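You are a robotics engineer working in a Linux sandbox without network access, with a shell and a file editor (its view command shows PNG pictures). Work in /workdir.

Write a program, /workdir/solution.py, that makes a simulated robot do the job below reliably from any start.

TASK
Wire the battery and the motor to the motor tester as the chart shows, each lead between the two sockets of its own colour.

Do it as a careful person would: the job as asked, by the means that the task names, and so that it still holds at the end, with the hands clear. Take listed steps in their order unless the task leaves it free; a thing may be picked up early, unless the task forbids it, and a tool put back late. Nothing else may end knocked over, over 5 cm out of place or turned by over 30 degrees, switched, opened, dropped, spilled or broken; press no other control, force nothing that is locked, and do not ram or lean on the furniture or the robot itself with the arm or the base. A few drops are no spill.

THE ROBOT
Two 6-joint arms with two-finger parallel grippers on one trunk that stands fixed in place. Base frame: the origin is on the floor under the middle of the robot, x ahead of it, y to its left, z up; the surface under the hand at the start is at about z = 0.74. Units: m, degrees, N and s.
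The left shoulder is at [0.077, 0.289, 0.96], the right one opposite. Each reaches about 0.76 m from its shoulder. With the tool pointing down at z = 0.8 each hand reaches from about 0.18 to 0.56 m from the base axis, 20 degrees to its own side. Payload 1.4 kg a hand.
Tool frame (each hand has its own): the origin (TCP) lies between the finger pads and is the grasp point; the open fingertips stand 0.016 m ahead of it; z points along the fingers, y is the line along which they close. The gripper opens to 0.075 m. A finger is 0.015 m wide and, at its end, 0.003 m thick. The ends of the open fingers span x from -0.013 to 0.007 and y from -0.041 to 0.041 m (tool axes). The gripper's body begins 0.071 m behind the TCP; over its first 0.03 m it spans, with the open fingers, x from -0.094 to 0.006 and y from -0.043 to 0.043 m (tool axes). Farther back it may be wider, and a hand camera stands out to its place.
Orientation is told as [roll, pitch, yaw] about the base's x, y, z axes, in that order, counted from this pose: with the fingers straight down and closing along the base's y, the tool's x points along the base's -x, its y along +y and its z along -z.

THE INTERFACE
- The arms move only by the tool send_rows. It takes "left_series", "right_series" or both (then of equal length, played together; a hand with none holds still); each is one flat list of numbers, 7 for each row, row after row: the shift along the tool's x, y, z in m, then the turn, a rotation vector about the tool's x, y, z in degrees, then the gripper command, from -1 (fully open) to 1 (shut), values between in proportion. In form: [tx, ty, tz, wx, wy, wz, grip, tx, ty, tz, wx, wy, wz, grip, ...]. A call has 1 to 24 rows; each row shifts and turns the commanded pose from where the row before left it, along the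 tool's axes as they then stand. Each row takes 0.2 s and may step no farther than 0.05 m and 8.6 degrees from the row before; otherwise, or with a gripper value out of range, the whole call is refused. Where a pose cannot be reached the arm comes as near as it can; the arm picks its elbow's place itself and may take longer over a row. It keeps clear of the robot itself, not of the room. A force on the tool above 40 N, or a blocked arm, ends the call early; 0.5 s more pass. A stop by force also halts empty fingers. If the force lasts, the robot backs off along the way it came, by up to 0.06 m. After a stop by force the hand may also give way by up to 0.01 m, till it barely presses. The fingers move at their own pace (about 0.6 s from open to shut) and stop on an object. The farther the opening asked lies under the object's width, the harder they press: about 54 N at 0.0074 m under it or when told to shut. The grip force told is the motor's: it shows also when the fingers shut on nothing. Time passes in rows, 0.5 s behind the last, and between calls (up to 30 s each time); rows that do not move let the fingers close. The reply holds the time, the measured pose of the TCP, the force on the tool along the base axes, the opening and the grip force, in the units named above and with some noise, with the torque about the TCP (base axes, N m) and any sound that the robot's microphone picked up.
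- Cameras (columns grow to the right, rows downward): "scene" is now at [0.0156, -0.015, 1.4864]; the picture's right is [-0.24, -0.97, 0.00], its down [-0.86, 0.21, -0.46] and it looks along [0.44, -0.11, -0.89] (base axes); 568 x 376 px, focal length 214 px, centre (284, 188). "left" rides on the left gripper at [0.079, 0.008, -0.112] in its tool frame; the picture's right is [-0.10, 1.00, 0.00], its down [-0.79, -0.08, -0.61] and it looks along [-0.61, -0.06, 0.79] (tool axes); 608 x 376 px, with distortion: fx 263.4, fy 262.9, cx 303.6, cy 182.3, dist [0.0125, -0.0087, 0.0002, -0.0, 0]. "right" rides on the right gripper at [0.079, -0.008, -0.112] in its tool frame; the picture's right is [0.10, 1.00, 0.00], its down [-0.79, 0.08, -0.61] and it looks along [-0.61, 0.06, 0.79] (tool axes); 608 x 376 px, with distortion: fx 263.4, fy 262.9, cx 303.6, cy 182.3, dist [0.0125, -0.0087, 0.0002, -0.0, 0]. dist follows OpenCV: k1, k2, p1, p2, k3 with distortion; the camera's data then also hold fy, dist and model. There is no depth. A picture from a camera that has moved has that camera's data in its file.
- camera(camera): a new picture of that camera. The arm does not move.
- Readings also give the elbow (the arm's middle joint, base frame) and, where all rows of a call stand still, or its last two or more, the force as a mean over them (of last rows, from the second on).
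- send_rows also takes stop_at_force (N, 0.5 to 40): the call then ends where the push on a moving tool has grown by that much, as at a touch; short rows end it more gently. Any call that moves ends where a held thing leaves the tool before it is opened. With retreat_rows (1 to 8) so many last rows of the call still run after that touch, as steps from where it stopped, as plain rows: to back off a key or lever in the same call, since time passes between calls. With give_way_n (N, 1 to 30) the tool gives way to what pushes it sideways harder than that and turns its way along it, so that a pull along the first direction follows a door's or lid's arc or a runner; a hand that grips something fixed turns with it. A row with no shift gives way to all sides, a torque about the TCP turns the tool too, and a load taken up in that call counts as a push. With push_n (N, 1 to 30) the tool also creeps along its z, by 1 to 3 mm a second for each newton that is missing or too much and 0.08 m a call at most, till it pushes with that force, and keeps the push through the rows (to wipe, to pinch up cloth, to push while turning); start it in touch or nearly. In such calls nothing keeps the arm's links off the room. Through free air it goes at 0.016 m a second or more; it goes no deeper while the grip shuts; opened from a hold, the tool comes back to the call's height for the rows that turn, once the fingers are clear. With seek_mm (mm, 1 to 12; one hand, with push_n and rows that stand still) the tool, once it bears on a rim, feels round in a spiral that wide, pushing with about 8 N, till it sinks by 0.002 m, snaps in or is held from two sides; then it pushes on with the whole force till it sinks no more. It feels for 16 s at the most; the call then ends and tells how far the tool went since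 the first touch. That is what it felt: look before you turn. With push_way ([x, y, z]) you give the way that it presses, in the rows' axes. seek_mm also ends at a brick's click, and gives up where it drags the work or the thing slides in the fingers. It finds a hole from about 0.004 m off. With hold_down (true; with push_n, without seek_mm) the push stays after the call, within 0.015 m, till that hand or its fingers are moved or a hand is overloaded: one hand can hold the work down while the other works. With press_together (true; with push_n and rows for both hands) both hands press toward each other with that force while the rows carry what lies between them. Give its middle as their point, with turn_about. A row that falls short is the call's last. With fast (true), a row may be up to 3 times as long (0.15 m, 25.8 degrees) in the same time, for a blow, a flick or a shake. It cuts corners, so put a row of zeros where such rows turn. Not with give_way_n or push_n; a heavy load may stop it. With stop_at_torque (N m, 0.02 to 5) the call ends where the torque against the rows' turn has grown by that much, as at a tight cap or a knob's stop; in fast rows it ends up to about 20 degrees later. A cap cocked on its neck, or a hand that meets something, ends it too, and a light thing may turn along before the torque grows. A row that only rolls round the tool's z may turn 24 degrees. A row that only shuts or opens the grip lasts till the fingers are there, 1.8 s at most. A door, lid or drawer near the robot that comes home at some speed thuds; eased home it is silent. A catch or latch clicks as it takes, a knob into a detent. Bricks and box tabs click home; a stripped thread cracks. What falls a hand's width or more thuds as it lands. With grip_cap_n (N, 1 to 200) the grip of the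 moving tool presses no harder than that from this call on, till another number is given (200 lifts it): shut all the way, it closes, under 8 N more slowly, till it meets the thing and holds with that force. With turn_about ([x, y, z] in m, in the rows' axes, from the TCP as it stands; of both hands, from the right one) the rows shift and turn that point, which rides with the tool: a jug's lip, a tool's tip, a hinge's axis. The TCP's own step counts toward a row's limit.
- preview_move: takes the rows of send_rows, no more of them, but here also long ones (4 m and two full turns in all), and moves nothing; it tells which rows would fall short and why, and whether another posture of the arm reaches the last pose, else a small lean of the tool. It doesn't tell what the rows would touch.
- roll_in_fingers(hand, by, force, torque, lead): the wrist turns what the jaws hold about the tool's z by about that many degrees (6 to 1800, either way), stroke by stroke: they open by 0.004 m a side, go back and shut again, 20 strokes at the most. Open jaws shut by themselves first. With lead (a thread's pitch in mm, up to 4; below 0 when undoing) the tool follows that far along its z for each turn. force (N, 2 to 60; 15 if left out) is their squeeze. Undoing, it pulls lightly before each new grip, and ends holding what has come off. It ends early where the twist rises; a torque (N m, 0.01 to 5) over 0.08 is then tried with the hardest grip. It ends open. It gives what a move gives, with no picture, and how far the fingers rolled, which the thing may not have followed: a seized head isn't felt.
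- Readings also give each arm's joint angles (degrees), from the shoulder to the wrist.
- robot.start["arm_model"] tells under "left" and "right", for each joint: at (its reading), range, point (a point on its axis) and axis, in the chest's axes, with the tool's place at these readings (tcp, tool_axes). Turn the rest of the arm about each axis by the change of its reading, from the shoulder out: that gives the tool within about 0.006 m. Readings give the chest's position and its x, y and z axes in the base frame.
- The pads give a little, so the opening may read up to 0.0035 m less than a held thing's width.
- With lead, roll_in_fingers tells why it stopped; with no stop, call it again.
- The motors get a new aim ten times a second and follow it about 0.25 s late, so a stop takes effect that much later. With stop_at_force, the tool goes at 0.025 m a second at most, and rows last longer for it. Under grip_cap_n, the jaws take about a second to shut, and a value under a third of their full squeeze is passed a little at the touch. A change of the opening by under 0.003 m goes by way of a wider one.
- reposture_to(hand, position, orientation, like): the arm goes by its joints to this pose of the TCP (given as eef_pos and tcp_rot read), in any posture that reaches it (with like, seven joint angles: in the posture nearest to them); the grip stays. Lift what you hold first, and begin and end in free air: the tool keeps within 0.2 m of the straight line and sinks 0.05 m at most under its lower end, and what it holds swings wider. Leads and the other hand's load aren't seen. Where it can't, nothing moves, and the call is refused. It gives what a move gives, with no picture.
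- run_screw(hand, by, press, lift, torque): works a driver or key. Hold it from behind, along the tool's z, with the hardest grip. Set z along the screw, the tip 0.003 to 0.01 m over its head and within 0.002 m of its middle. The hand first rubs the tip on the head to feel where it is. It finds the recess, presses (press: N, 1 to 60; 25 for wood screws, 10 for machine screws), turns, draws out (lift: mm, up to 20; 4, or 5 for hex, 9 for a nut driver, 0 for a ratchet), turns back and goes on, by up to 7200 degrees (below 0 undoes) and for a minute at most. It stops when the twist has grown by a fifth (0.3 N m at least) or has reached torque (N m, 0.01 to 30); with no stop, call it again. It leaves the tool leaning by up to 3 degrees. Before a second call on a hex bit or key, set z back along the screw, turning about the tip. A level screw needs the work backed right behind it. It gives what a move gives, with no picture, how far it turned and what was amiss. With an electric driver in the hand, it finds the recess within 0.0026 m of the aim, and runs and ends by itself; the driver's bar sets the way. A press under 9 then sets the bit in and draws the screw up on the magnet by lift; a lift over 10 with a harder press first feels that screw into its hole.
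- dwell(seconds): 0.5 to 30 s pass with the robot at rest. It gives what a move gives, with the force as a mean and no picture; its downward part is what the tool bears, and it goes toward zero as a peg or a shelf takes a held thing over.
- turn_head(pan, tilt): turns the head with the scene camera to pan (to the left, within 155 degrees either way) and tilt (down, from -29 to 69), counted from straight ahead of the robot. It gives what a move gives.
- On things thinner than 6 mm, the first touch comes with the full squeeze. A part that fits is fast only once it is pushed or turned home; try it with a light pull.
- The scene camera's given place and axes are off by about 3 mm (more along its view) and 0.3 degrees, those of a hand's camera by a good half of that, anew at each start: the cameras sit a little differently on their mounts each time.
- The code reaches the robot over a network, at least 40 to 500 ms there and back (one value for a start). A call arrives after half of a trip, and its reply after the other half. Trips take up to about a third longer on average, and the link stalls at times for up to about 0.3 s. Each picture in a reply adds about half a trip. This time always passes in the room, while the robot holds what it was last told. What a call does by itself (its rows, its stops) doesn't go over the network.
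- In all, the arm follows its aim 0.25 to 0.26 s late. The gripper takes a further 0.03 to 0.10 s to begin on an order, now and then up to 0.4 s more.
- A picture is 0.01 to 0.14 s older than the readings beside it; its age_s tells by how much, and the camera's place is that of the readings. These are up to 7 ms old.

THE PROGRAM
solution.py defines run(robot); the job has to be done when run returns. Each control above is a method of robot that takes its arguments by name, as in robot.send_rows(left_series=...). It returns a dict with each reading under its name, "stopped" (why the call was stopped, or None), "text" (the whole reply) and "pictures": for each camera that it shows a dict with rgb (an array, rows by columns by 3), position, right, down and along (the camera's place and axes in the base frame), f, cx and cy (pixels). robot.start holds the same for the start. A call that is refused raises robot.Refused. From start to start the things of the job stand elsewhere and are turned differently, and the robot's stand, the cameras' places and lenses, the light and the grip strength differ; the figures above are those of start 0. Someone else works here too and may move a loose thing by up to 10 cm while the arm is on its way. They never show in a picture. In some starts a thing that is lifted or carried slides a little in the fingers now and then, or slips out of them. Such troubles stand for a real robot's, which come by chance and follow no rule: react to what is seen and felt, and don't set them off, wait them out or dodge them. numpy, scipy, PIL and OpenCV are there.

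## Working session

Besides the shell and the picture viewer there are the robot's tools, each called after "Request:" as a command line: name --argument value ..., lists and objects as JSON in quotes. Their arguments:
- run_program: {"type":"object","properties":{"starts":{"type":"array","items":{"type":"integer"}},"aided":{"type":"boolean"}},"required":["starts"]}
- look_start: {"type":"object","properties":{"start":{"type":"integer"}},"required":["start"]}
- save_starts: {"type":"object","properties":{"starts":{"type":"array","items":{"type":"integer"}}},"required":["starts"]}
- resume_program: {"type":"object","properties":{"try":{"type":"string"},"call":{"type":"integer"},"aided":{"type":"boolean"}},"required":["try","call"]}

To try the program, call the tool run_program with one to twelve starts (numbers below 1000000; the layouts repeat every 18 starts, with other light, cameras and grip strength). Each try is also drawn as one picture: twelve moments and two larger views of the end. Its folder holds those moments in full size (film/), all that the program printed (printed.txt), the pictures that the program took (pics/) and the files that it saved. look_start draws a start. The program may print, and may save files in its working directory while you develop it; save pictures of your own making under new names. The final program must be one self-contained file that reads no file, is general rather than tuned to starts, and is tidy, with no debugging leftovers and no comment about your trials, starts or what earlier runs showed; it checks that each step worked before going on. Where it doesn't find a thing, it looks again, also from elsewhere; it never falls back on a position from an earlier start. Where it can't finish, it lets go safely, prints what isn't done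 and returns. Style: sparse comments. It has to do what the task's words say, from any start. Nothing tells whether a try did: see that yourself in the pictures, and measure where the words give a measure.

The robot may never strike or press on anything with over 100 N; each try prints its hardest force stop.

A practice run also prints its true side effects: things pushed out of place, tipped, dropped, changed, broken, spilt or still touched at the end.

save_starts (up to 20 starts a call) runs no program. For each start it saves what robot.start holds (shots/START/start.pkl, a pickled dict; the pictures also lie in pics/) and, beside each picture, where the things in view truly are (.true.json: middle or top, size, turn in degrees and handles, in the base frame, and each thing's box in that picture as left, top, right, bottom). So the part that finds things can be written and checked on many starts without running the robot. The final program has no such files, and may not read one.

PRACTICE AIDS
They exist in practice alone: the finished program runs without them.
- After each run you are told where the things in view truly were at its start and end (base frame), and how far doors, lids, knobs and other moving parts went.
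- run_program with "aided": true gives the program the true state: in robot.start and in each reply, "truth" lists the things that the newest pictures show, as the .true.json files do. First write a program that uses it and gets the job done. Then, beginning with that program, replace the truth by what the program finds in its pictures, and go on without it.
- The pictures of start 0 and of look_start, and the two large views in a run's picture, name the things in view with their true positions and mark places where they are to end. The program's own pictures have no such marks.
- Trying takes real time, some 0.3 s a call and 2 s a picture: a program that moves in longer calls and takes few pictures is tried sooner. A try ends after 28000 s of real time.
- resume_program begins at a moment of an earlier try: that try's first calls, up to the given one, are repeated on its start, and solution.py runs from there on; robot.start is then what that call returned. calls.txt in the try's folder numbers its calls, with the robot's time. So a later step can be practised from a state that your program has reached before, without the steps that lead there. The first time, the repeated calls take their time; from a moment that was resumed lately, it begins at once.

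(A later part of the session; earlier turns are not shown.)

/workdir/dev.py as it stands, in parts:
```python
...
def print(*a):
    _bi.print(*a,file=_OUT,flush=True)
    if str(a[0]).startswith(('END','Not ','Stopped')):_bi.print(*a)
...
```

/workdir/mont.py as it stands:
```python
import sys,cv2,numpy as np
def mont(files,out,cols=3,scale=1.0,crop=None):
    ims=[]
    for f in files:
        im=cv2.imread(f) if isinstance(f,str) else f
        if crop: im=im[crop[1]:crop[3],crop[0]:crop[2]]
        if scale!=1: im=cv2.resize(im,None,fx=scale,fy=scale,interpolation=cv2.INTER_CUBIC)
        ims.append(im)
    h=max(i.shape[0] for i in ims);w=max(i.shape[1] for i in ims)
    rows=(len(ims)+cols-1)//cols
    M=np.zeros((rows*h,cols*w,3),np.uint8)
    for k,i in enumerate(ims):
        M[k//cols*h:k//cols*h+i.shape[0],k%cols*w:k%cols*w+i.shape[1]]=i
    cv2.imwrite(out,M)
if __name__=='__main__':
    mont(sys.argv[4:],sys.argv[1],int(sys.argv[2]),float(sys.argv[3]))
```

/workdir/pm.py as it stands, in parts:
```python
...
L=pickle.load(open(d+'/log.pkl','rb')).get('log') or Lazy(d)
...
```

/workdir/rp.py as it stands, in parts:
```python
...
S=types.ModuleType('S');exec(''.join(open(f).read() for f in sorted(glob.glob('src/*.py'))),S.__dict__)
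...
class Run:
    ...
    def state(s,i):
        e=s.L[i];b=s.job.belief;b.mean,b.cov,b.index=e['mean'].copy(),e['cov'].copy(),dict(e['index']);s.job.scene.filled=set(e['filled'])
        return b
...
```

View /workdir/runs/018_start42/film.png

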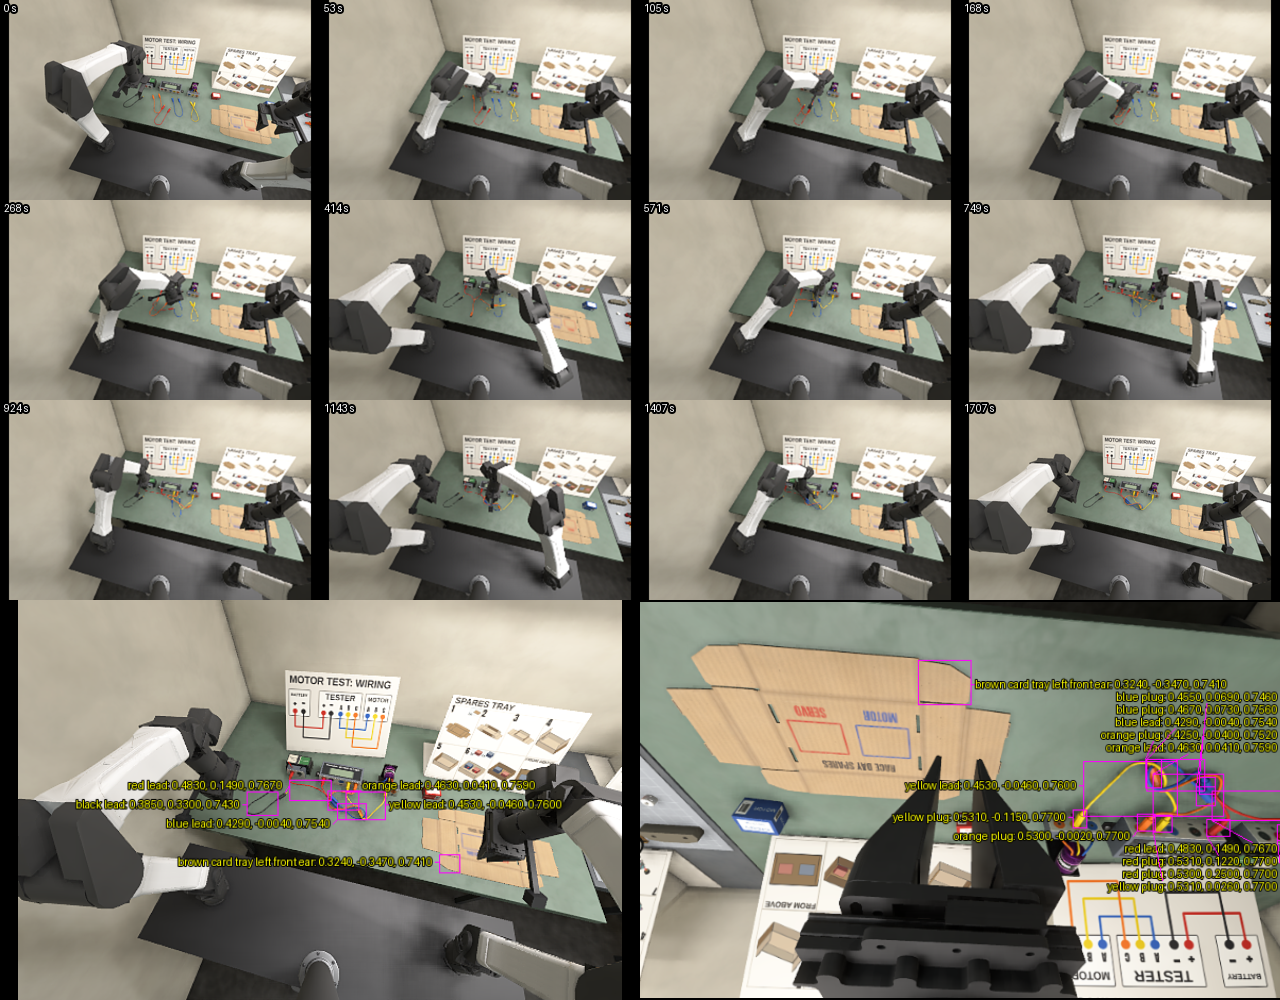

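```bash
cd /workdir && sed -n 1,75p runs/018_start42/trace.txt | cut -c1-260; cat pm.py
```

```text
    #3 p0 fingers False [0. 0. 0.]
    #5 p1 fingers False [0. 0. 0.]
    #7 p2 fingers False [0. 0. 0.]
    #12 p4 fingers True [ 1.2 -0.8 -1.1]
    #16 p6 scan right red(401 80 y-20 q0.84 c0.10 v0.00) bla(433 259 y-13 p17 q0.83 c0.01 v0.00) bla(461 299 y-26 p9 q0.77 c0.00 v0.00)
    #18 p7 scan right red(404 79 y-19 q0.92 c0.13 v0.00) red(389 33 y-18 q0.92 c0.00 v0.00) bla(441 257 y-36 q0.84 c0.00 v0.00) bla(469 296 y-36 q0.77 c0.01 v0.00) blu(489 -19 y27 q0.98 c0.02 v0.00) blu(482 28 y23 q0.96 c0.01 v0.00) yel(478 -137 y-9 q0.83 c0.1
    #23 p9 scan left red(404 79 y-19 q0.92 c0.13 v0.00) red(398 41 y-14 q0.79 c0.00 v0.00) bla(441 257 y-36 q0.84 c0.00 v0.00) bla(469 296 y-36 q0.77 c0.01 v0.00) blu(489 -19 y27 q0.98 c0.02 v0.00) blu(482 28 y23 q0.96 c0.01 v0.00) yel(478 -137 y-9 q0.83 c0.15
    #25 p10 scan left red(416 76 y-16 q0.86 c0.01 v0.00) red(405 28 y-15 q0.84 c0.00 v0.00) ora(473 178 y29 q0.71 c0.03 v0.00) ora(500 138 y27 p13 q0.68 c0.01 v0.00)
#25 p10 survey True {'battery': array([0.5353, 0.2331, 0.0078]), 'tester': array([ 0.5352,  0.0593, -0.0017]), 'motor': array([ 0.5352, -0.1159, -0.0017])}
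#25 p10 t=36 PLAN left orange (500 138 747.5 y27 p13.5) lean 26  tester  cost 0.5 ora[473 177 746 y28 t90] ora[496 135 746 y28 t90]
    #28 p11 scan left ora(496 132 y32 q0.88 c0.09 v0.00) ora(470 171 y32 q0.85 c0.03 v0.00)
    #28 p11 follow True (495 132 746.1 y32 p-0.7)
    #30 p12 follow True (484 129 745.4 y37 p2.0)
    #33 p12 soft w 11.5
    #34 p12 close True h -0.3 w 10.6
    #35 p13 watch far q0.48 (10 0 -17.8 y0 p27.6) w 10.6 world (487 125 745.2 y36 p1.9) ora[473 177 746 y28 t90] ora[497 134 747 y28 t92]
    #40 p14 watch far q0.27 (14 0 -20.5 y-1 p29.2) w 10.6 world (491 3 767.4 y-1 p1.2) ora[473 164 746 y52 t90] ora[502 7 771 y-7 t95]
    #40 p14 PLUG_IN FAILED ('tester', 'orange') ora[473 164 746 y52 t90] ora[502 7 771 y-7 t95]
    #40 p14 ASIDE orange
    #51 p15 scan left red(396 69 y-9 q0.91 c0.01 v0.00) red(388 21 y-10 q0.86 c0.31 v0.00) blu(478 30 y33 q0.72 c0.10 v0.00) ora(439 131 y42 q0.88 c0.00 v0.00) ora(459 -5 y-9 p11 q0.87 c0.03 v0.00)
#51 p15 t=81 PLAN left orange (459 -5 747.4 y-9 p11.2) lean 20  tester  cost 0.0 ora[460 136 746 y35 t90] ora[458 -4 746 y-15 t89]
    #54 p16 scan left ora(442 -10 y-7 q0.83 c0.07 v0.00) ora(425 123 y42 q0.81 c0.00 v0.00)
    #54 p16 follow True (445 -12 745.9 y-7 p0.1)
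    #56 p17 follow True (447 -13 746.0 y-8 p0.3)
    #59 p17 soft w 11.2
    #60 p17 close True h 0.2 w 10.7
    #61 p18 watch far q0.68 (-1 0 -13.2 y-2 p30.4) w 10.7 world (445 -13 744.4 y-9 p10.1) ora[460 136 746 y35 t90] ora[457 -6 746 y-15 t89]
    #66 p19 watch far q0.65 (-1 0 -13.3 y-2 p29.5) w 10.7 world (486 3 767.1 y-1 p-1.0) ora[459 131 746 y35 t86] ora[495 11 771 y-6 t99]
    #68 p20 watch far q0.73 (-1 0 -13.6 y-2 p29.1) w 10.7 world (477 4 764.7 y-1 p-0.6) ora[459 131 746 y36 t88] ora[488 14 768 y-6 t98]
    #70 p21 watch far q0.71 (-1 0 -14.0 y-2 p28.9) w 10.7 world (466 3 764.4 y-0 p-0.4) ora[459 130 746 y36 t89] ora[477 15 767 y-6 t97]
    #72 p22 watch near q0.92 (-1 0 -14.0 y-1 p28.9) w 10.7 world (507 1 770.1 y-0 p-0.5) ora[461 136 746 y35 t87] ora[517 10 774 y-6 t97]
    #74 p23 watch near q0.91 (-1 0 -14.1 y-1 p28.8) w 10.7 world (507 4 766.2 y-1 p1.1) ora[461 136 746 y35 t87] ora[517 12 770 y-7 t96]
    #76 p23 push 4 from [-7.   0.9 -3.5] depth -6.6 [-5.   1.8 -4.8] [-7.9, -0.5, 2.0]
    #77 p23 push 9 from [-5.   1.8 -4.8] depth -6.6 [-3.   2.3 -5.1] [-15.2, 0.0, 2.5]
    #78 p24 watch TOUCH q0.94 (-0 0 -14.5 y-1 p28.6) w 10.7 world (515 6 762.9 y-2 p1.3) ora[461 137 746 y35 t87] ora[518 13 764 y-9 t94]
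    #81 p25 watch far q0.74 (-0 0 -14.8 y-1 p28.5) w 10.7 world (492 4 764.3 y-1 p-0.6) ora[462 137 746 y39 t88] ora[500 16 767 y-7 t97]
    #83 p26 watch far q0.76 (-0 0 -15.0 y-1 p28.3) w 10.7 world (481 4 764.4 y-1 p-0.8) ora[462 136 746 y40 t89] ora[489 16 768 y-7 t97]
    #85 p27 watch far q0.77 (-0 0 -15.1 y-1 p28.2) w 10.7 world (471 4 764.7 y-1 p-0.5) ora[461 136 746 y37 t90] ora[478 16 768 y-7 t96]
    #85 p27 PLUG_IN FAILED ('tester', 'orange') ora[461 136 746 y37 t90] ora[478 16 768 y-7 t96]
    #85 p27 ASIDE orange
    #95 p28 scan left red(398 71 y-10 q0.91 c0.00 v0.00) red(390 25 y-10 q0.90 c0.00 v0.00) yel(501 -105 y48 q0.67 c0.01 v0.00) ora(438 136 y22 q0.88 c0.06 v0.00) ora(447 54 y2 q0.81 c0.00 v0.00)
#95 p28 t=146 PLAN left red (398 71 746.0 y-10 p-0.0) lean 20  tester  cost 0.0 red[407 78 746 y-18 t90] red[392 33 746 y-18 t90]
    #98 p29 scan left red(397 67 y-11 q0.86 c0.01 v0.00) red(390 20 y-10 q0.83 c0.02 v0.00)
    #98 p29 follow True (403 64 745.8 y-11 p0.2)
    #100 p30 follow True (405 65 745.8 y-11 p0.0)
    #103 p30 TOUCH HIGH 5.1
    #105 p31 follow True (402 66 745.4 y-10 p0.3)
    #108 p31 soft w 11.6
    #109 p31 close True h 0.4 w 11.0
    #110 p32 watch far q0.61 (9 0 -16.3 y-0 p20.0) w 11.0 world (401 67 745.5 y-11 p0.1) red[407 76 746 y-18 t90] red[392 33 746 y-18 t90]
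    #115 p33 watch far q0.75 (9 0 -17.5 y-1 p23.9) w 11.0 world (485 131 766.7 y-2 p4.1) red[491 136 768 y-8 t90] red[398 26 746 y-64 t90]
    #117 p34 watch near q0.67 (9 0 -17.6 y-1 p23.6) w 11.0 world (513 129 768.3 y-2 p0.2) red[516 130 771 y-7 t93] red[398 25 746 y-65 t90]
    #119 p35 watch near q0.71 (9 0 -17.7 y-1 p23.3) w 11.0 world (514 128 768.5 y-2 p0.3) red[517 130 771 y-7 t93] red[398 25 746 y-65 t90]
    #121 p36 watch near q0.71 (9 0 -17.8 y-1 p23.1) w 11.0 world (515 128 768.8 y-2 p0.6) red[517 129 771 y-6 t92] red[398 25 746 y-65 t90]
    #123 p37 watch near q0.71 (9 0 -17.9 y-1 p23.0) w 11.0 world (515 127 769.2 y-1 p0.6) red[517 129 771 y-5 t92] red[398 25 746 y-65 t90]
    #125 p38 watch near q0.64 (9 0 -18.0 y-1 p22.8) w 11.0 world (515 125 769.7 y-1 p0.2) red[517 127 771 y-5 t92] red[398 25 746 y-65 t90]
    #127 p38 push 4 from [-3.3  0.2 -1.6] depth 2.2 [ 3.8  1.2 -1.3] [-7.7, 1.0, 1.5]
    #128 p39 watch TOUCH q0.64 (10 0 -17.3 y-1 p22.5) w 10.9 world (522 123 769.0 y-0 p0.2) red[524 124 769 y-4 t92] red[397 24 746 y-67 t90]
    #131 p40 watch far q0.75 (9 0 -18.4 y-1 p23.7) w 10.9 world (484 124 770.7 y-0 p0.7) red[487 128 771 y-4 t92] red[398 23 746 y-71 t90]
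    #133 p41 watch near q0.61 (10 0 -18.5 y-1 p23.3) w 10.9 world (514 122 772.8 y0 p-0.5) red[517 123 774 y-4 t93] red[398 22 746 y-66 t90]
    #135 p42 watch near q0.62 (10 -0 -18.6 y-1 p22.8) w 10.9 world (515 123 769.6 y-1 p-0.6) red[518 124 770 y-4 t93] red[398 22 746 y-66 t90]
    #137 p42 push 4 from [-3.5 -0.1 -1.3] depth 1.1 [ 2.7  0.1 -0.8] [-4.6, -1.8, 5.5]
    #138 p42 push 9 from [ 2.7  0.1 -0.8] depth 1.8 [5.4 0.1 0.1] [-13.3, 0.9, 1.5]
    #139 p43 watch TOUCH q0.64 (9 0 -17.0 y-1 p22.6) w 10.9 world (520 123 770.5 y-0 p-0.1) red[525 124 769 y-4 t92] red[398 22 746 y-67 t90]
    #142 p44 watch far q0.75 (9 0 -18.2 y-1 p24.9) w 10.9 world (463 125 768.0 y-0 p4.4) red[469 129 767 y-3 t89] red[402 23 746 y-62 t90]
    #144 p45 watch near q0.58 (9 0 -18.3 y-1 p24.6) w 10.9 world (511 125 769.8 y0 p-0.4) red[516 125 770 y-3 t94] red[403 17 746 y-61 t90]
    #146 p46 watch near q0.58 (9 0 -18.3 y-1 p24.3) w 10.9 world (513 124 768.1 y-0 p0.2) red[518 124 768 y-3 t93] red[402 16 746 y-62 t90]
    #148 p46 push 4 from [-5.4  0.7  0.5] depth -5.4 [-3.8  1.8 -0.9] [-15.5, 1.3, 12.4]
    #149 p46 push 9 from [-3.8  1.8 -0.9] depth -5.9 [-2.3  1.5 -0.2] [-16.9, 0.2, 12.7]
    #150 p47 watch TOUCH q0.71 (11 -0 -20.5 y-1 p22.6) w 10.9 world (519 122 765.0 y-1 p-0.4) red[518 123 767 y-4 t94] red[402 16 746 y-63 t90]
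    #153 p48 watch far q0.78 (11 -0 -21.0 y-1 p22.1) w 10.9 world (494 125 764.4 y-1 p-1.1) red[497 127 764 y-3 t94] red[403 16 746 y-67 t90]
    #155 p49 watch near q0.69 (11 -0 -20.8 y-1 p21.7) w 10.9 world (515 120 777.8 y0 p-1.3) red[517 121 777 y-2 t94] red[403 16 746 y-67 t90]
    #157 p50 watch near q0.69 (11 -0 -20.7 y-1 p21.4) w 10.9 world (515 120 772.9 y1 p-0.3) red[517 121 771 y-1 t92] red[403 16 746 y-67 t90]
    #159 p50 push 4 from [-2.9  0.5 -0.2] depth 3.7 [ 5.3  1.9 -1.2] [-6.4, 0.4, -1.4]
      #160 left ['heard: snap'] [-15.6, 1.9, -1.2]
import sys,pickle,cv2,numpy as np
from mont import mont
# usage: pm.py run cols scale idx...   (pictures turned upright)
run,cols,scale=sys.argv[1],int(sys.argv[2]),float(sys.argv[3])
import glob
d=sorted(glob.glob('runs/%s*'%run),key=len)[0]
from rp import Lazy
L=pickle.load(open(d+'/log.pkl','rb')).get('log') or Lazy(d)
ims=[]
for a in sys.argv[4:]:
    i=int(a);im=cv2.imdecode(L[i]['pic']['rgb'],1)[::-1,::-1,::-1].copy()
    cv2.putText(im,'p%d #%d'%(i,L[i]['call']),(5,20),0,0.6,(255,255,255),2);ims.append(im)
mont(ims,'v/m.png',cols,scale)
```

```bash
cd /workdir && cat src/b_vision.py; cat rp.py
```

```text
CELL = 0.0015


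def sample(image, uv):
    uv = np.asarray(uv, np.float32)
    out = cv2.remap(image, uv.reshape(-1, uv.shape[-2], 2), None, cv2.INTER_LINEAR,
                    borderMode=cv2.BORDER_CONSTANT)
    return out.reshape(uv.shape[:-1] + image.shape[2:])


def white_balance(rgb, before):
    """Gains that give the green mat its own colour, and the mat's brightness."""
    px = cv2.blur(rgb, (5, 5))[::3, ::3].reshape(-1, 3) + 1.0
    tint = np.log(px[:, [0, 2]] / px[:, 1:2])
    mat = (px[:, 1] > 45) & (tint.sum(1) < -0.14) & (tint[:, 0] < 0.02) & (tint.min(1) > -0.45)
    if mat.sum() < 1000:
        return before
    red, blue = np.median(tint[mat], 0)
    return np.exp([-0.15 - red, 0, -0.135 - blue]), np.median(px[mat, 1])


def colour_maps(image, level):
    """How much each pixel looks like each material, from 0 to 1."""
    smooth = cv2.GaussianBlur(image, (0, 0), 0.6)
    r, g, b = cv2.split(smooth)
    top = smooth.max(2)
    sat = (top - smooth.min(2)) / (top + 8)
    hue = np.degrees(np.arctan2(1.732 * (g - b), 2 * r - g - b))
    green = (g - (r + b) / 2) / (g + 8)
    mat = ramp(green, 0.06, 0.1) * ramp(sat, 0.3, 0.22)
    light = g * (cv2.GaussianBlur(mat, (0, 0), 12) + 0.01) / (cv2.GaussianBlur(g * mat, (0, 0), 12) + 0.01 * level)
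    strong = ramp(sat, 0.3, 0.55)
    maps = {
        'red': strong * ramp(hue, -30, -15) * ramp(hue, 15, 10),
        'orange': strong * ramp(hue, 10, 15) * ramp(hue, 36, 30),
        'yellow': strong * ramp(hue, 36, 44) * ramp(hue, 75, 62),
        'gold': ramp(sat, 0.25, 0.5) * ramp(hue, 28, 36) * ramp(hue, 80, 62),
        'blue': ramp(sat, 0.25, 0.48) * ramp(hue, -175, -160) * ramp(hue, -105, -120),
        'black': ramp(light, 0.85, 0.6) * ramp(green, 0.13, 0.06) * ramp(sat, 0.35, 0.22),
        'dark': ramp(light, 0.85, 0.6) * ramp(sat, 0.4, 0.3),
        'panel': ramp(light, 0.7, 0.9) * ramp(sat, 0.3, 0.18),
        'mat': mat,
    }
    return {name: m.astype(np.float32) for name, m in maps.items()}


def plug_corners():
    t = (np.arange(8) + 0.5) * np.pi / 4
    r = BODY_R / np.cos(np.pi / 8)
    return np.array([[x, r * np.cos(a), r * np.sin(a)] for x in (REAR, FRONT) for a in t])


def plug_outline(camera, pose):
    """Points of a plug's outline in its own axes, their outward normals in the picture, and their parts."""
    corners, x = plug_corners(), np.array([1.0, 0, 0])
    eye = pose.inv()(camera.pose.p)
    side = unit(np.array([0, -eye[2], eye[1]]))
    height = np.hypot(eye[1], eye[2])
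    found = []

    def line(a, b, inner, part):
        u, v, w = camera.pixels(pose([a, b, inner]))
        length = np.linalg.norm(v - u)
        if length > 1.5:
            n = np.array([v[1] - u[1], u[0] - v[0]]) / length
            count = int(np.clip(length / 3, 1, 8))
            found.extend((a + (b - a) * (k + 0.5) / count, n * np.sign(n @ (u - w)), part) for k in range(count))

    hull = cv2.convexHull(camera.pixels(pose(corners)).astype(np.float32), returnPoints=False)[:, 0]
    for a, b in zip(corners[hull], corners[np.roll(hull, 1)]):
        if a[0] != b[0]:
            line(a, b, corners.mean(0), 'side')
        else:
            line(a, b, corners.mean(0), 'front' if a[0] == FRONT else 'rear')
    neck = BOOT_R[0] + (0.0005 if eye[0] > -0.06 else -0.0002)
    found = [f for f in found if f[2] != 'rear' or abs(f[0] @ side) > neck]
    boot = REAR - 0.002 - 0.0045 * abs(eye[0] - REAR) / height
    pin = FRONT + 0.001 + BODY_R * max(0, FRONT - eye[0]) / height
    for s in (side, -side):
        if boot > BOOT + 0.002:
            line(x * boot + s * np.interp(boot, (BOOT, REAR), BOOT_R[::-1]), x * BOOT + s * BOOT_R[1], x * BOOT, 'boot')
        if pin < TIP - 0.005:
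            line(x * pin + s * PIN_R, x * (TIP - 0.004) + s * PIN_R, x * pin, 'pin')
    ball = x * (TIP - 0.0015)
    sight = unit(ball - eye)
    ahead = unit(x - sight * sight[0])
    for t in (-0.6, -0.2, 0.2, 0.6):
        point = ball + 0.0015 * (ahead * np.cos(t) + side * np.sin(t))
        u, w = camera.pixels(pose([point, ball]))
        found.append((point, unit(u - w), 'tip'))
    return [np.array(column) for column in zip(*found)]


def circle(radius, count):
    t = (np.arange(count) + 0.5) * 2 * np.pi / count
    return np.c_[np.zeros(count), radius * np.cos(t), radius * np.sin(t)]


def plug_template(eye):
    """Points in a plug's axes, seen from eye: on its body, on its pin, beside it, behind it and ahead of it."""
    x, side, height = np.array([1.0, 0, 0]), unit(np.array([0, -eye[2], eye[1]])), np.hypot(eye[1], eye[2])
    behind, ahead = (1e3 * BODY_R * max(0, d) / height for d in (eye[0] - REAR, FRONT - eye[0]))
    pin, boot = min(19.5, 10 + ahead), max(-36, -24 - behind)

    def patch(*groups):
        return 1e-3 * np.array([x * s + side * t for along, across in groups for s in along for t in across])

    return (patch((np.linspace(-20, 6, 7), (-4.2, 0, 4.2)), ((boot, boot - 4, boot - 8), (0,))),
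            patch((np.linspace(pin, 20.5, 4), (0,))),
            patch((np.linspace(-20, 6, 6), (-9, 9)), ((boot - 3, boot - 8), (-6, 6)),
                  ((max(pin, 17) + 2,), (-4.5, 4.5))),
            patch(((-40, -44, -48), (-3, 0, 3))),
            patch(((26, 30, 34), (-3, 0, 3))))


def plug_hull(margin):
    r = BODY_R + margin
    return np.vstack([circle(r, 8) + [FRONT, 0, 0], circle(r, 8) + [REAR, 0, 0], circle(r - 0.003, 8) + [BOOT, 0, 0]])


def pin_hull():
    return np.vstack([circle(PIN_R + 0.0005, 6) + [x, 0, 0] for x in (FRONT, TIP)])


class Outline(namedtuple('Outline', 'points normals seen weights')):
    """Edge points found in a picture for the points of a model."""

    def misses(self, camera, pose):
        return ((camera.pixels(pose(self.points)) - self.seen) * self.normals).sum(1)

    def residuals(self, camera, pose):
        miss = self.misses(camera, pose)
        return self.weights * (miss - 0.5 * (miss @ self.weights) / (self.weights.sum() + 1e-9)) / 0.8

    def quality(self, camera, pose):
        return self.weights @ (abs(self.misses(camera, pose)) < 1.3) / max(len(self.weights), 12)


class View:
    """One picture of a hand's camera with the readings that belong to it."""

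    def __init__(self, arm, picture):
        self.arm, self.picture, self.q = arm, picture, arm.q
        self.read = Camera(picture).pose @ arm.mount.inv()
        arm.balance = white_balance(picture['rgb'], arm.balance)
        self.image = (picture['rgb'] * arm.balance[0]).astype(np.float32)
        self.maps = colour_maps(self.image, arm.balance[1])
        self.free = np.ones(self.image.shape[:2], np.float32)
        self.width = arm.width
        own = self.own_camera(arm.belief)
        for sign in (1, -1):
            for piece in FINGER:
                self.hide(own.pixels((piece + [0, arm.width / 2, 0]) * [1, sign, 1]))
        self.hide(own.pixels(GRIPPER_BODY))
        self.past_fingers = self.free.copy()
        self.holding = False
        self.cached = None, None

    def hide(self, uv):
        hull = cv2.convexHull(np.round(np.clip(uv, -2000, 2000) * 16).astype(np.int32))
        cv2.fillConvexPoly(self.free, hull, 0.0, shift=4)

    def hand(self, values):
        error = values[self.arm.side]
        if self.cached[0] != error.tobytes():
            self.cached = error.tobytes(), self.arm.corrected(self.read, self.q, error)
        return self.cached[1]

    def own_camera(self, values):
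        return Camera(self.picture, self.arm.mount @ Pose(values[self.arm.side][12:], np.eye(3)))

    def camera(self, values):
        return Camera(self.picture, self.hand(values) @ self.own_camera(values).pose)

    def edges(self, uv, normals, reach, inner, outer=None):
        """Along each normal, the place where inner material gives way to outer, and how clear that is."""
        t = np.arange(-reach - 3, reach + 3.01, 0.5)
        line = uv[:, None] + t[:, None] * normals[:, None]
        colour, inside = sample(self.image, line), inner(line)
        step = np.clip(np.roll(inside, 4, 1) - np.roll(inside, -4, 1), 0, 1)
        if outer is not None:
            step = step * np.roll(outer(line), -4, 1)
        slope = np.roll(colour, 1, 1) - np.roll(colour, -1, 1)
        score = step ** 2 * np.sqrt(np.linalg.norm(slope, axis=2)) * np.exp(-0.5 * (t / (reach + 1)) ** 2)
        row, best = np.arange(len(uv)), (score * (abs(t) <= reach)).argmax(1)
        near = np.clip(best[:, None] + np.arange(-3, 4), 0, len(t) - 1)
        change = colour[row, near[:, 0]] - colour[row, near[:, -1]]
        mass = np.clip((slope[row[:, None], near] * change[:, None]).sum(2), 0, None) ** 2 + 1e-9
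        seen = uv + normals * ((mass * t[near]).sum(1) / mass.sum(1))[:, None]
        return seen, ramp(step[row, best], 0.2, 0.55)

    def clear(self, uv, normals):
        return sample(self.free, uv[:, None] + np.array([-2, 0, 2.5])[:, None] * normals[:, None]).min(1) > 0.9

    def sight_fingers(self):
        """Finds from the open fingers' outlines how the camera sits on its mount. False if they are unclear."""
        belief, side = self.arm.belief, self.arm.side
        corners = FINGER[0][[6, 2, 0, 1, 5]] + [0, self.width / 2, 0]
        along = [(a + (b - a) * t, b - a) for a, b, count in zip(corners, corners[1:], (7, 2, 4, 6))
                 for t in np.arange(1, count + 1) / (count + 1)]
        points, ways = np.array(along).transpose(1, 0, 2)
        points, ways = np.vstack([points, points * [1, -1, 1]]), np.vstack([ways, ways * [-1, 1, -1]])
        inside = np.array(list(product((-0.006, 0, 0.005), (1, -1), (-0.008, -0.004, 0))))
        inside[:, 1] *= self.width / 2 + 0.002

        def on_finger(line):
            return ramp(np.linalg.norm(sample(self.image, line) - finger, axis=-1) / contrast, 0.5, 0.25)

        def residuals(values):
            return weights * ((self.own_camera(values).pixels(points) - seen) * normals).sum(1) / 0.7

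        fit = None
        for reach in (8, 5, 3, 2):
            camera = self.own_camera(fit.values if fit else belief)
            uv = camera.pixels(points)
            normals = unit(camera.pixels(points + 0.01 * ways) - uv)[:, ::-1] * [1, -1]
            normals *= -np.sign(normals[7, 1])
            finger = np.median(sample(self.image, camera.pixels(inside)), 0)
            contrast = max(20, 1.6 * abs(self.arm.balance[1] - finger[1]))
            seen, weights = self.edges(uv, normals, reach, on_finger, self.material('mat'))
            fit = belief.solve([side], residuals, fit)
        if weights.reshape(2, -1).mean(1).min() < 0.6:
            return False
        belief.accept(fit)
        return True

    def material(self, name):
        return lambda uv: sample(self.maps[name], uv)

    def plug_edges(self, camera, pose, colour, reach):
        points, normals, parts = plug_outline(camera, pose)
        uv = camera.pixels(pose(points))
        metal = np.isin(parts, ('pin', 'tip'))[:, None]
        seen, weights = self.edges(uv, normals, reach, lambda line: np.where(
            metal, sample(self.maps['gold'], line), sample(self.maps[colour], line)))
        clear = self.clear(uv, normals) | (metal[:, 0] & (sample(self.free, uv) > 0.5))
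        golden = colour in ('orange', 'yellow')
        if self.holding and colour != 'black':
            clear |= (parts != 'side') & (sample(self.past_fingers, uv + 2 * normals) < 0.5) & ~metal[:, 0]
        if self.holding and not golden:
            clear |= metal[:, 0]
        if golden:
            pin = camera.pixels(pose([[FRONT, 0, 0], [TIP, 0, 0]]))
            across = unit(pin[1] - pin[0])[::-1] * [1, -1]
            half = PIN_R * camera.f[0] / np.linalg.norm(pose.p - camera.pose.p)
            clear &= (parts != 'front') | (abs((uv - pin[0]) @ across) > half + 0.5)
        return Outline(points[clear], normals[clear], seen[clear], weights[clear])

    def circle_edges(self, camera, pose, points, reach, inner, outer):
        uv = camera.pixels(pose(points))
        tangent = unit(np.roll(uv, 1, 0) - np.roll(uv, -1, 0) + 1e-9)
        normals = tangent[:, ::-1] * [1, -1]
        normals *= np.sign(((uv - uv.mean(0)) * normals).sum(1))[:, None]
        seen, weights = self.edges(uv, normals, reach, inner, outer)
        clear = self.clear(uv, normals)
        return Outline(points[clear], normals[clear], seen[clear], weights[clear])

    def socket_edges(self, camera, pose, colour, reach):
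        """The outlines of a socket's ring and, from near by, of its hole."""
        ring = self.material(ring_material(colour))
        found = [self.circle_edges(camera, pose, circle(RING, 24), reach, ring, self.material('panel'))]
        if colour != 'black' and pose.apart(camera.pose)[0] < 0.22:
            hole = circle(HOLE, 10)
            found.append(self.circle_edges(camera, pose, hole, min(reach, 2.5), lambda uv: 1 - ring(uv), ring))
        return [outline for outline in found if outline.weights.sum() > 2.5]

    def fit_plug(self, belief, names, place, colour, reaches=(4, 2.5), extra=lambda values: []):
        """Fits these groups so that a plug at place(values) matches the picture. Gives the fit and its quality."""
        fit, values = None, belief
        for reach in reaches:
            outline = self.plug_edges(self.camera(values), place(values), colour, reach)
            fit = belief.solve(names, lambda v: np.r_[outline.residuals(self.camera(v), place(v)), extra(v)], fit)
            values = fit.values
        return fit, outline.quality(self.camera(values), place(values))

    def rings_in_sight(self, values, devices):
        camera, found = self.camera(values), []
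        for device in devices:
            for colour, offset in PANELS[device].items():
                pose = socket_pose(values[device], offset)
                way = pose.p - camera.pose.p
                uv = camera.pixels(pose.p)
                if (unit(way) @ pose.R[:, 0] > 0.4 and np.linalg.norm(way) < 0.48
                        and np.all(uv > 0) and np.all(uv < self.free.shape[::-1])):
                    found.append((device, colour))
        return found

    def ring_shift(self, values, rings, radius):
        """The shift in pixels that lays the expected rings onto those in the picture."""
        camera = self.camera(values)
        steps = np.arange(-radius, radius + 0.1, 1.5)
        shifts = np.stack(np.meshgrid(steps, steps), -1).reshape(-1, 1, 2)
        score = -0.25 * (shifts[:, 0] ** 2).sum(1) / radius ** 2
        for device, colour in rings:
            pose = socket_pose(values[device], PANELS[device][colour])
            inside, around = (sample(self.maps[material] * self.free, camera.pixels(pose(circle(r, 12))) + shifts)
                              for material, r in ((ring_material(colour), 0.0076), ('panel', 0.0122)))
            score = score + (0.5 if colour == 'black' else 1) * (inside * around).mean(1) ** 2
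        return shifts[score.argmax(), 0], score.max()

    def ring_blobs(self, values, colour):
        """Middles of the round patches of a colour, as if they were at the sockets' height."""
        camera, found = self.camera(values), []
        patches = (self.maps[colour] * self.free > 0.5).astype(np.uint8)
        count, _, stats, middles = cv2.connectedComponentsWithStats(patches)
        for k in range(1, count):
            pose = Pose(camera.on_level(middles[k], SOCKET_Z), np.eye(3))
            area = cv2.contourArea(camera.pixels(pose(circle(RING, 16))).astype(np.float32))
            around = sample(self.maps['panel'], camera.pixels(pose(circle(0.0135, 16)))).mean()
            if pose.apart(camera.pose)[0] < 0.55 and 0.45 * area < stats[k, 4] < 1.8 * area and around > 0.75:
                found.append(pose.p)
        return found

    def shows(self, camera, points):
        return sample(self.free, camera.pixels(np.atleast_2d(points))) > 0.9

    def plug_scores(self, camera, pose, colour, shifts):
        """How much a plug at pose, moved by each shift in pixels, looks like the picture."""
        def seen(name, points, hidden=0.0):
            uv = camera.pixels(pose(points)) + shifts[:, None]
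            free = sample(self.free, uv)
            return sample(self.maps[name], uv) * free + hidden * (1 - free)

        body, pin, beside, behind, ahead = plug_template(pose.inv()(camera.pose.p))
        tail, nose = (seen(colour, points, 0.5).reshape(-1, 3, 3).max(2).mean(1) for points in (behind, ahead))
        return (0.64 * seen(colour, body).mean(1) + 0.24 * seen('gold', pin).mean(1) + 0.12 * tail
                - 0.55 * seen(colour, beside).mean(1) - 0.3 * nose)

    def from_above(self, camera, material, level, farthest):
        """A grid of places at that level, and how much each shows the material."""
        xs, ys = np.arange(0.17, farthest, CELL), np.arange(-0.55, 0.55, CELL)
        grid = np.stack(np.broadcast_arrays(xs[None], ys[:, None], level), -1)
        sight = unit(grid - camera.pose.p)
        steep = (sight[..., 2] < -0.42) & (sight @ camera.pose.R[:, 2] > 0.5)
        return grid, sample(self.maps[material] * self.free, camera.pixels(grid)) * steep

    def cable_pieces(self, camera, colour, farthest):
        """Straight pieces of a cable with bare mat on both sides, as plug values."""
        grid, own = self.from_above(camera, colour, CABLE_Z, farthest)
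        mat = self.from_above(camera, 'mat', CABLE_Z, farthest)[1]
        x, y = np.meshgrid(*[np.arange(-14, 15) * CELL] * 2)
        found = []
        for yaw in rad(np.arange(-90, 90, 15)):
            along, across = abs(x * np.cos(yaw) + y * np.sin(yaw)), abs(y * np.cos(yaw) - x * np.sin(yaw))
            line, sides = (along < 0.012) & (across < 0.001), (along < 0.014) & (across > 0.006) & (across < 0.014)
            score = cv2.filter2D(own, -1, line / line.sum()) * (cv2.filter2D(mat, -1, sides / sides.sum()) > 0.95)
            peaks = (score > 0.75) & (score >= cv2.dilate(score, np.ones((7, 7))))
            found += [np.r_[place, yaw, 0] for place in grid[peaks]]
        return found

    def crossings(self, camera, colours, farthest):
        """Pairs (upper, lower) of leads of which one breaks the line of the other."""
        x, y = np.meshgrid(*[np.arange(-12, 13) * CELL] * 2)
        rays = [(x * np.cos(a) + y * np.sin(a), y * np.cos(a) - x * np.sin(a)) for a in rad(np.arange(0, 360, 12))]
        rays = [(along > 0.007) & (along < 0.016) & (abs(across) < 0.001) for along, across in rays]
        seen, line = {}, {}
        for colour in colours:
            seen[colour] = self.from_above(camera, colour, CABLE_Z, farthest)[1]
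            ways = np.array([cv2.filter2D(seen[colour], -1, ray / ray.sum()) for ray in rays])
            line[colour] = np.minimum(*np.split(ways, 2)).max(0)
        return {(upper, lower) for upper, lower in permutations(colours, 2)
                if (line[upper] * line[lower] * (seen[upper] - seen[lower])).max() > 0.7}

    def plug_guesses(self, camera, colour, farthest):
        """Likely places of lying plugs, best first, as (score, plug values)."""
        grid, top = self.from_above(camera, colour, PLUG_Z, farthest)
        seeds = (cv2.blur(top, (6, 6)) > 0.62) & (cv2.blur(top, (27, 27)) < 0.66)
        tiles = np.argwhere(seeds) // 16
        found = []
        for tile in np.unique(tiles, axis=0):
            places = grid[seeds][(tiles == tile).all(1)]
            shifts = camera.pixels(places) - camera.pixels(places.mean(0))
            for yaw, pitch in product(rad(np.arange(-180, 180, 10)), rad([0, 18])):
                scores = self.plug_scores(camera, plug_pose(resting(places.mean(0), yaw, pitch)), colour, shifts)
                found.append((scores.max() - 0.25 * pitch, resting(places[scores.argmax()], yaw, pitch)))
        kept = []
        for score, plug in sorted(found, key=lambda f: -f[0]):
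            if score > 0.42 and not any(overlap(plug, other) for _, other in kept):
                kept.append((score, plug))
        return kept[:5]

    def cover(self, camera, pose, colour):
        """The share of a plug's body that other leads hide."""
        eye = pose.inv()(camera.pose.p)
        side = unit(np.array([0, -eye[2], eye[1]]))
        body = [[s, 0, 0] + t * side for s in np.linspace(REAR, FRONT, 15) for t in np.linspace(-0.0045, 0.0045, 5)]
        uv = camera.pixels(pose(body))
        others = np.max([sample(self.maps[other] * self.past_fingers, uv) for other in COLOURS if other != colour], 0)
        return (ramp(others, 0.5, 0.9) * ramp(sample(self.maps[colour], uv), 0.3, 0.1)).mean()

    def clutter(self, camera, points, plug=None):
        """The share of these points that seems taken up by leads, not counting the plug itself."""
        uv = camera.pixels(points)
        known = sample(self.free, uv) > 0.9
        if plug is not None:
            hull = cv2.convexHull(camera.pixels(plug_pose(plug)(plug_hull(0))).astype(np.float32))
            known &= np.array([cv2.pointPolygonTest(hull, (float(u), float(v)), True) < -1.5 for u, v in uv])
        taken = ramp(np.max([sample(self.maps[colour], uv) for colour in COLOURS], 0), 0.45, 0.8)
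        return (taken[known].sum() + 0.3) / (known.sum() + 3)


def overlap(plug, other):
    along, across, _ = plug_pose(other).inv()(plug_pose(plug).along(-0.007).p)
    return abs(along + 0.007) < 0.02 and abs(across) < 0.008


def ring_material(colour):
    return 'dark' if colour == 'black' else colour
import sys,pickle,glob,types,cv2,numpy as np
from mont import mont
S=types.ModuleType('S');exec(''.join(open(f).read() for f in sorted(glob.glob('src/*.py'))),S.__dict__)
np.set_printoptions(precision=4,suppress=True,linewidth=200)
class Lazy:
    def __init__(s,d): s.d=d;s.n=len(glob.glob(d+'/log/*.pkl'))
    def __len__(s): return s.n
    def __getitem__(s,i):
        if i>=s.n: raise IndexError
        return pickle.load(open(s.d+'/log/%04d.pkl'%i,'rb'))
class Run:
    def __init__(s,name):
        s.dir=sorted(glob.glob('runs/%s*'%name),key=len)[0]
        s.D=pickle.load(open(s.dir+'/log.pkl','rb'));s.L=s.D.get('log') or Lazy(s.dir)
        s.robot=types.SimpleNamespace(start=s.D['start']);s.job=S.Job(s.robot)
    def state(s,i):
        e=s.L[i];b=s.job.belief;b.mean,b.cov,b.index=e['mean'].copy(),e['cov'].copy(),dict(e['index']);s.job.scene.filled=set(e['filled'])
        return b
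    def view(s,i,after=False):
        e=s.L[i];s.state(min(i+1,len(s.L)-1) if after else i)
        arm=s.job.arms[e['side']=='right'];arm.q,arm.width,arm.balance=e['q'],e['width'],e['balance']
        pic=dict(e['pic']);pic['rgb']=cv2.imdecode(pic['rgb'],1)
        v=S.View(arm,pic);arm.read=v.read
        return v
    def truth(s,i,colour=''):
        return [(t['name'],np.round(np.array(t['centre'])*1e3,1),t['yaw']+90,t['tilt']) for t in s.L[i]['truth'] or [] if 'plug' in t['name'] and colour in t['name']]
class Canvas:
    def __init__(s,view,box=None,k=1):
        im=view.picture['rgb'][...,::-1] if hasattr(view,'picture') else view
        s.box=box or (0,0,im.shape[1],im.shape[0]);s.k=k
        x0,y0,x1,y1=s.box
        s.im=cv2.resize(im[y0:y1,x0:x1],None,fx=k,fy=k,interpolation=cv2.INTER_CUBIC)
    def xy(s,uv): return tuple(int(round(c*16)) for c in (np.asarray(uv)-s.box[:2]+0.5)*s.k-0.5)
    def dots(s,uv,c=(255,255,255),r=1.5):
        for p in np.atleast_2d(uv):
            if abs(p).max()<3000:cv2.circle(s.im,s.xy(p),int(r*16),c,-1,cv2.LINE_AA,4)
    def line(s,uv,c=(255,255,255)):
        for a,b in zip(uv,uv[1:]):
            if max(abs(a).max(),abs(b).max())<3000:cv2.line(s.im,s.xy(a),s.xy(b),c,1,cv2.LINE_AA,4)
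    def outline(s,o,cam,pose):
        s.dots(cam.pixels(pose(o.points)),(255,255,255))
        for p,w in zip(o.seen,o.weights): s.dots(p,(0,255,0) if w>0.5 else (255,0,255),1.2)
    def done(s,text=''):
        im=s.im[::-1,::-1].copy();cv2.putText(im,text,(5,20),0,0.6,(255,255,255),2);return im
```

```bash
cd /workdir && python3 pm.py 018_start42 3 0.7 0 1 2 3 4 5 6 7 8 9 10 11 && cat > t32.py <<'E'
from rp import *
r=Run(sys.argv[1])
for i in range(int(sys.argv[2]),int(sys.argv[3])):
    e=r.L[i];b=r.state(i+1)
    s=e['side'];ix=b.index[s]
    print(i,s,e['where'][-3:],'off',np.round(np.degrees(b[s][:6]),1),'slope',np.round(b[s][6:12],3),'cam',np.round(b[s][12:]*1e3,1),{d:np.round(b[d]*1e3,1) for d in S.PANELS if d in b})
E
python3 t32.py 018_start42 0 24
```

```text
0 left ['g', 'survey', 'calibrate'] off [0. 0. 0. 0. 0. 0.] slope [0. 0. 0. 0. 0. 0.] cam [0. 0. 0.] {}
1 left ['g', 'survey', 'calibrate'] off [0. 0. 0. 0. 0. 0.] slope [0. 0. 0. 0. 0. 0.] cam [0. 0. 0.] {}
2 left ['g', 'survey', 'calibrate'] off [0. 0. 0. 0. 0. 0.] slope [0. 0. 0. 0. 0. 0.] cam [0. 0. 0.] {}
3 left ['g', 'survey', 'look'] off [0. 0. 0. 0. 0. 0.] slope [0. 0. 0. 0. 0. 0.] cam [0. 0. 0.] {}
4 right ['g', 'survey', 'calibrate'] off [0. 0. 0. 0. 0. 0.] slope [0. 0. 0. 0. 0. 0.] cam [ 1.2 -0.8 -1.1] {}
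5 right ['g', 'survey', 'look'] off [ 0.4  0.4 -0.5  0.8  1.2 -1.3] slope [-0.    -0.002  0.001  0.001  0.003 -0.001] cam [ 1.2 -0.8 -1.1] {'battery': array([534.4, 235.8,  10.1]), 'tester': array([536.3,  61.8,  10.3]), 'motor': array([ 538.4, -113. ,   10.8])}
6 right ['overview', 'look_down', 'look'] off [ 0.4  0.4 -0.5  0.8  1.2 -1.3] slope [-0.    -0.002  0.001  0.001  0.003 -0.001] cam [ 1.2 -0.8 -1.1] {'battery': array([534.4, 235.8,  10.1]), 'tester': array([536.3,  61.8,  10.3]), 'motor': array([ 538.4, -113. ,   10.8])}
7 right ['overview', 'look_down', 'look'] off [ 0.9  0.3 -0.5  1.4  2.   0.5] slope [ 0.006 -0.     0.007 -0.001  0.001 -0.008] cam [ 1.2 -0.8 -1.1] {'battery': array([535.3, 233.1,   7.8]), 'tester': array([535.2,  59.3,  -1.7]), 'motor': array([ 535.2, -115.9,   -1.7])}
8 left ['g', 'survey', 'look'] off [0. 0. 0. 0. 0. 0.] slope [0. 0. 0. 0. 0. 0.] cam [0. 0. 0.] {'battery': array([535.3, 233.1,   7.8]), 'tester': array([535.2,  59.3,  -1.7]), 'motor': array([ 535.2, -115.9,   -1.7])}
9 left ['overview', 'look_down', 'look'] off [0. 0. 0. 0. 0. 0.] slope [0. 0. 0. 0. 0. 0.] cam [0. 0. 0.] {'battery': array([535.3, 233.1,   7.8]), 'tester': array([535.2,  59.3,  -1.7]), 'motor': array([ 535.2, -115.9,   -1.7])}
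10 left ['overview', 'look_down', 'look'] off [0. 0. 0. 0. 0. 0.] slope [0. 0. 0. 0. 0. 0.] cam [0. 0. 0.] {'battery': array([535.3, 233.1,   7.8]), 'tester': array([535.2,  59.3,  -1.7]), 'motor': array([ 535.2, -115.9,   -1.7])}
11 left ['g', 'pick_up', 'look'] off [-0.1  0.2 -0.1  0.1 -0.1  0. ] slope [ 0.     0.001 -0.     0.    -0.     0.   ] cam [-0.   0.   0.1] {'battery': array([535.3, 233.1,   7.8]), 'tester': array([535.2,  59.3,  -1.7]), 'motor': array([ 535.2, -115.9,   -1.7])}
12 left ['g', 'pick_up', 'look'] off [ 0.3  1.4 -2.1  4.2  0.3  5.7] slope [-0.008 -0.    -0.001  0.     0.004  0.012] cam [-0.5 -0.8  1.8] {'battery': array([537.5, 239.4,   1.9]), 'tester': array([536.3,  65.4,  -8.1]), 'motor': array([ 535.2, -109.7,   -7.8])}
13 left ['g', 'watch', 'look'] off [ 0.3  1.7 -2.9  4.4 -0.5  4.3] slope [ 0.008 -0.003 -0.009  0.008  0.004  0.008] cam [-1.5  0.5  3.8] {'battery': array([539.7, 238.6,  -4.3]), 'tester': array([537.4,  64.6, -14.5]), 'motor': array([ 535.1, -110.4,  -13.9])}
14 left ['g', 'watch', 'look'] off [ 0.3  1.7 -2.9  4.4 -0.5  4.3] slope [ 0.008 -0.003 -0.009  0.008  0.004  0.008] cam [-1.5  0.5  3.8] {'battery': array([539.7, 238.6,  -4.3]), 'tester': array([537.4,  64.6, -14.5]), 'motor': array([ 535.1, -110.4,  -13.9])}
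15 left ['overview', 'look_down', 'look'] off [ 0.3  1.7 -2.9  4.4 -0.5  4.3] slope [ 0.008 -0.003 -0.009  0.008  0.004  0.008] cam [-1.5  0.5  3.8] {'battery': array([539.7, 238.6,  -4.3]), 'tester': array([537.4,  64.6, -14.5]), 'motor': array([ 535.1, -110.4,  -13.9])}
16 left ['g', 'pick_up', 'look'] off [ 0.2  1.4 -3.1  4.7 -0.8  4.2] slope [ 0.008 -0.008 -0.006  0.011  0.005  0.008] cam [-1.5  0.5  3.6] {'battery': array([538.7, 238.9,  -3.1]), 'tester': array([536.6,  64.9, -13.3]), 'motor': array([ 534.6, -110.2,  -12.7])}
17 left ['g', 'pick_up', 'look'] off [ 0.5  1.8 -3.   4.5 -0.2  4.5] slope [ 0.012 -0.008 -0.002  0.009  0.001  0.012] cam [-1.5  0.5  2.9] {'battery': array([540.1, 238.6,  -5.6]), 'tester': array([537.5,  64.5, -16. ]), 'motor': array([ 535. , -110.5,  -15.3])}
18 left ['g', 'watch', 'look'] off [ 0.5  1.8 -3.   4.6 -0.2  4.6] slope [ 0.012 -0.008 -0.002  0.008  0.001  0.012] cam [-1.5  0.5  2.6] {'battery': array([540. , 238.6,  -5.6]), 'tester': array([537.5,  64.6, -15.9]), 'motor': array([ 535. , -110.4,  -15.2])}
19 left ['g', 'watch', 'look'] off [ 0.5  1.8 -3.   4.6 -0.2  4.6] slope [ 0.012 -0.008 -0.002  0.008  0.001  0.012] cam [-1.5  0.5  2.5] {'battery': array([539.9, 238.7,  -5.6]), 'tester': array([537.4,  64.6, -15.9]), 'motor': array([ 534.9, -110.4,  -15.2])}
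20 left ['g', 'watch', 'look'] off [ 0.4  1.8 -3.   4.6 -0.1  4.6] slope [ 0.012 -0.008 -0.003  0.008  0.002  0.012] cam [-1.5  0.5  2.2] {'battery': array([539.8, 238.7,  -5.6]), 'tester': array([537.3,  64.7, -15.9]), 'motor': array([ 534.8, -110.3,  -15.2])}
21 left ['g', 'watch', 'look'] off [ 0.7  1.8 -3.1  4.5 -0.1  5.2] slope [ 0.015 -0.007 -0.002  0.007  0.004  0.01 ] cam [-1.5  0.5  1.9] {'battery': array([540.3, 239.1,  -5.4]), 'tester': array([537.7,  65. , -15.9]), 'motor': array([ 535.2, -110. ,  -15.3])}
22 left ['g', 'watch', 'look'] off [ 0.7  1.8 -3.1  4.5 -0.1  5.2] slope [ 0.015 -0.007 -0.002  0.007  0.004  0.01 ] cam [-1.5  0.5  1.9] {'battery': array([540.3, 239.1,  -5.4]), 'tester': array([537.7,  65. , -15.9]), 'motor': array([ 535.2, -110. ,  -15.3])}
23 left ['g', 'watch', 'look'] off [ 0.7  1.8 -3.1  4.5 -0.1  5.2] slope [ 0.015 -0.007 -0.002  0.007  0.004  0.01 ] cam [-1.5  0.5  1.9] {'battery': array([540.2, 239.1,  -5.3]), 'tester': array([537.7,  65. , -15.9]), 'motor': array([ 535.2, -110. ,  -15.2])}
```

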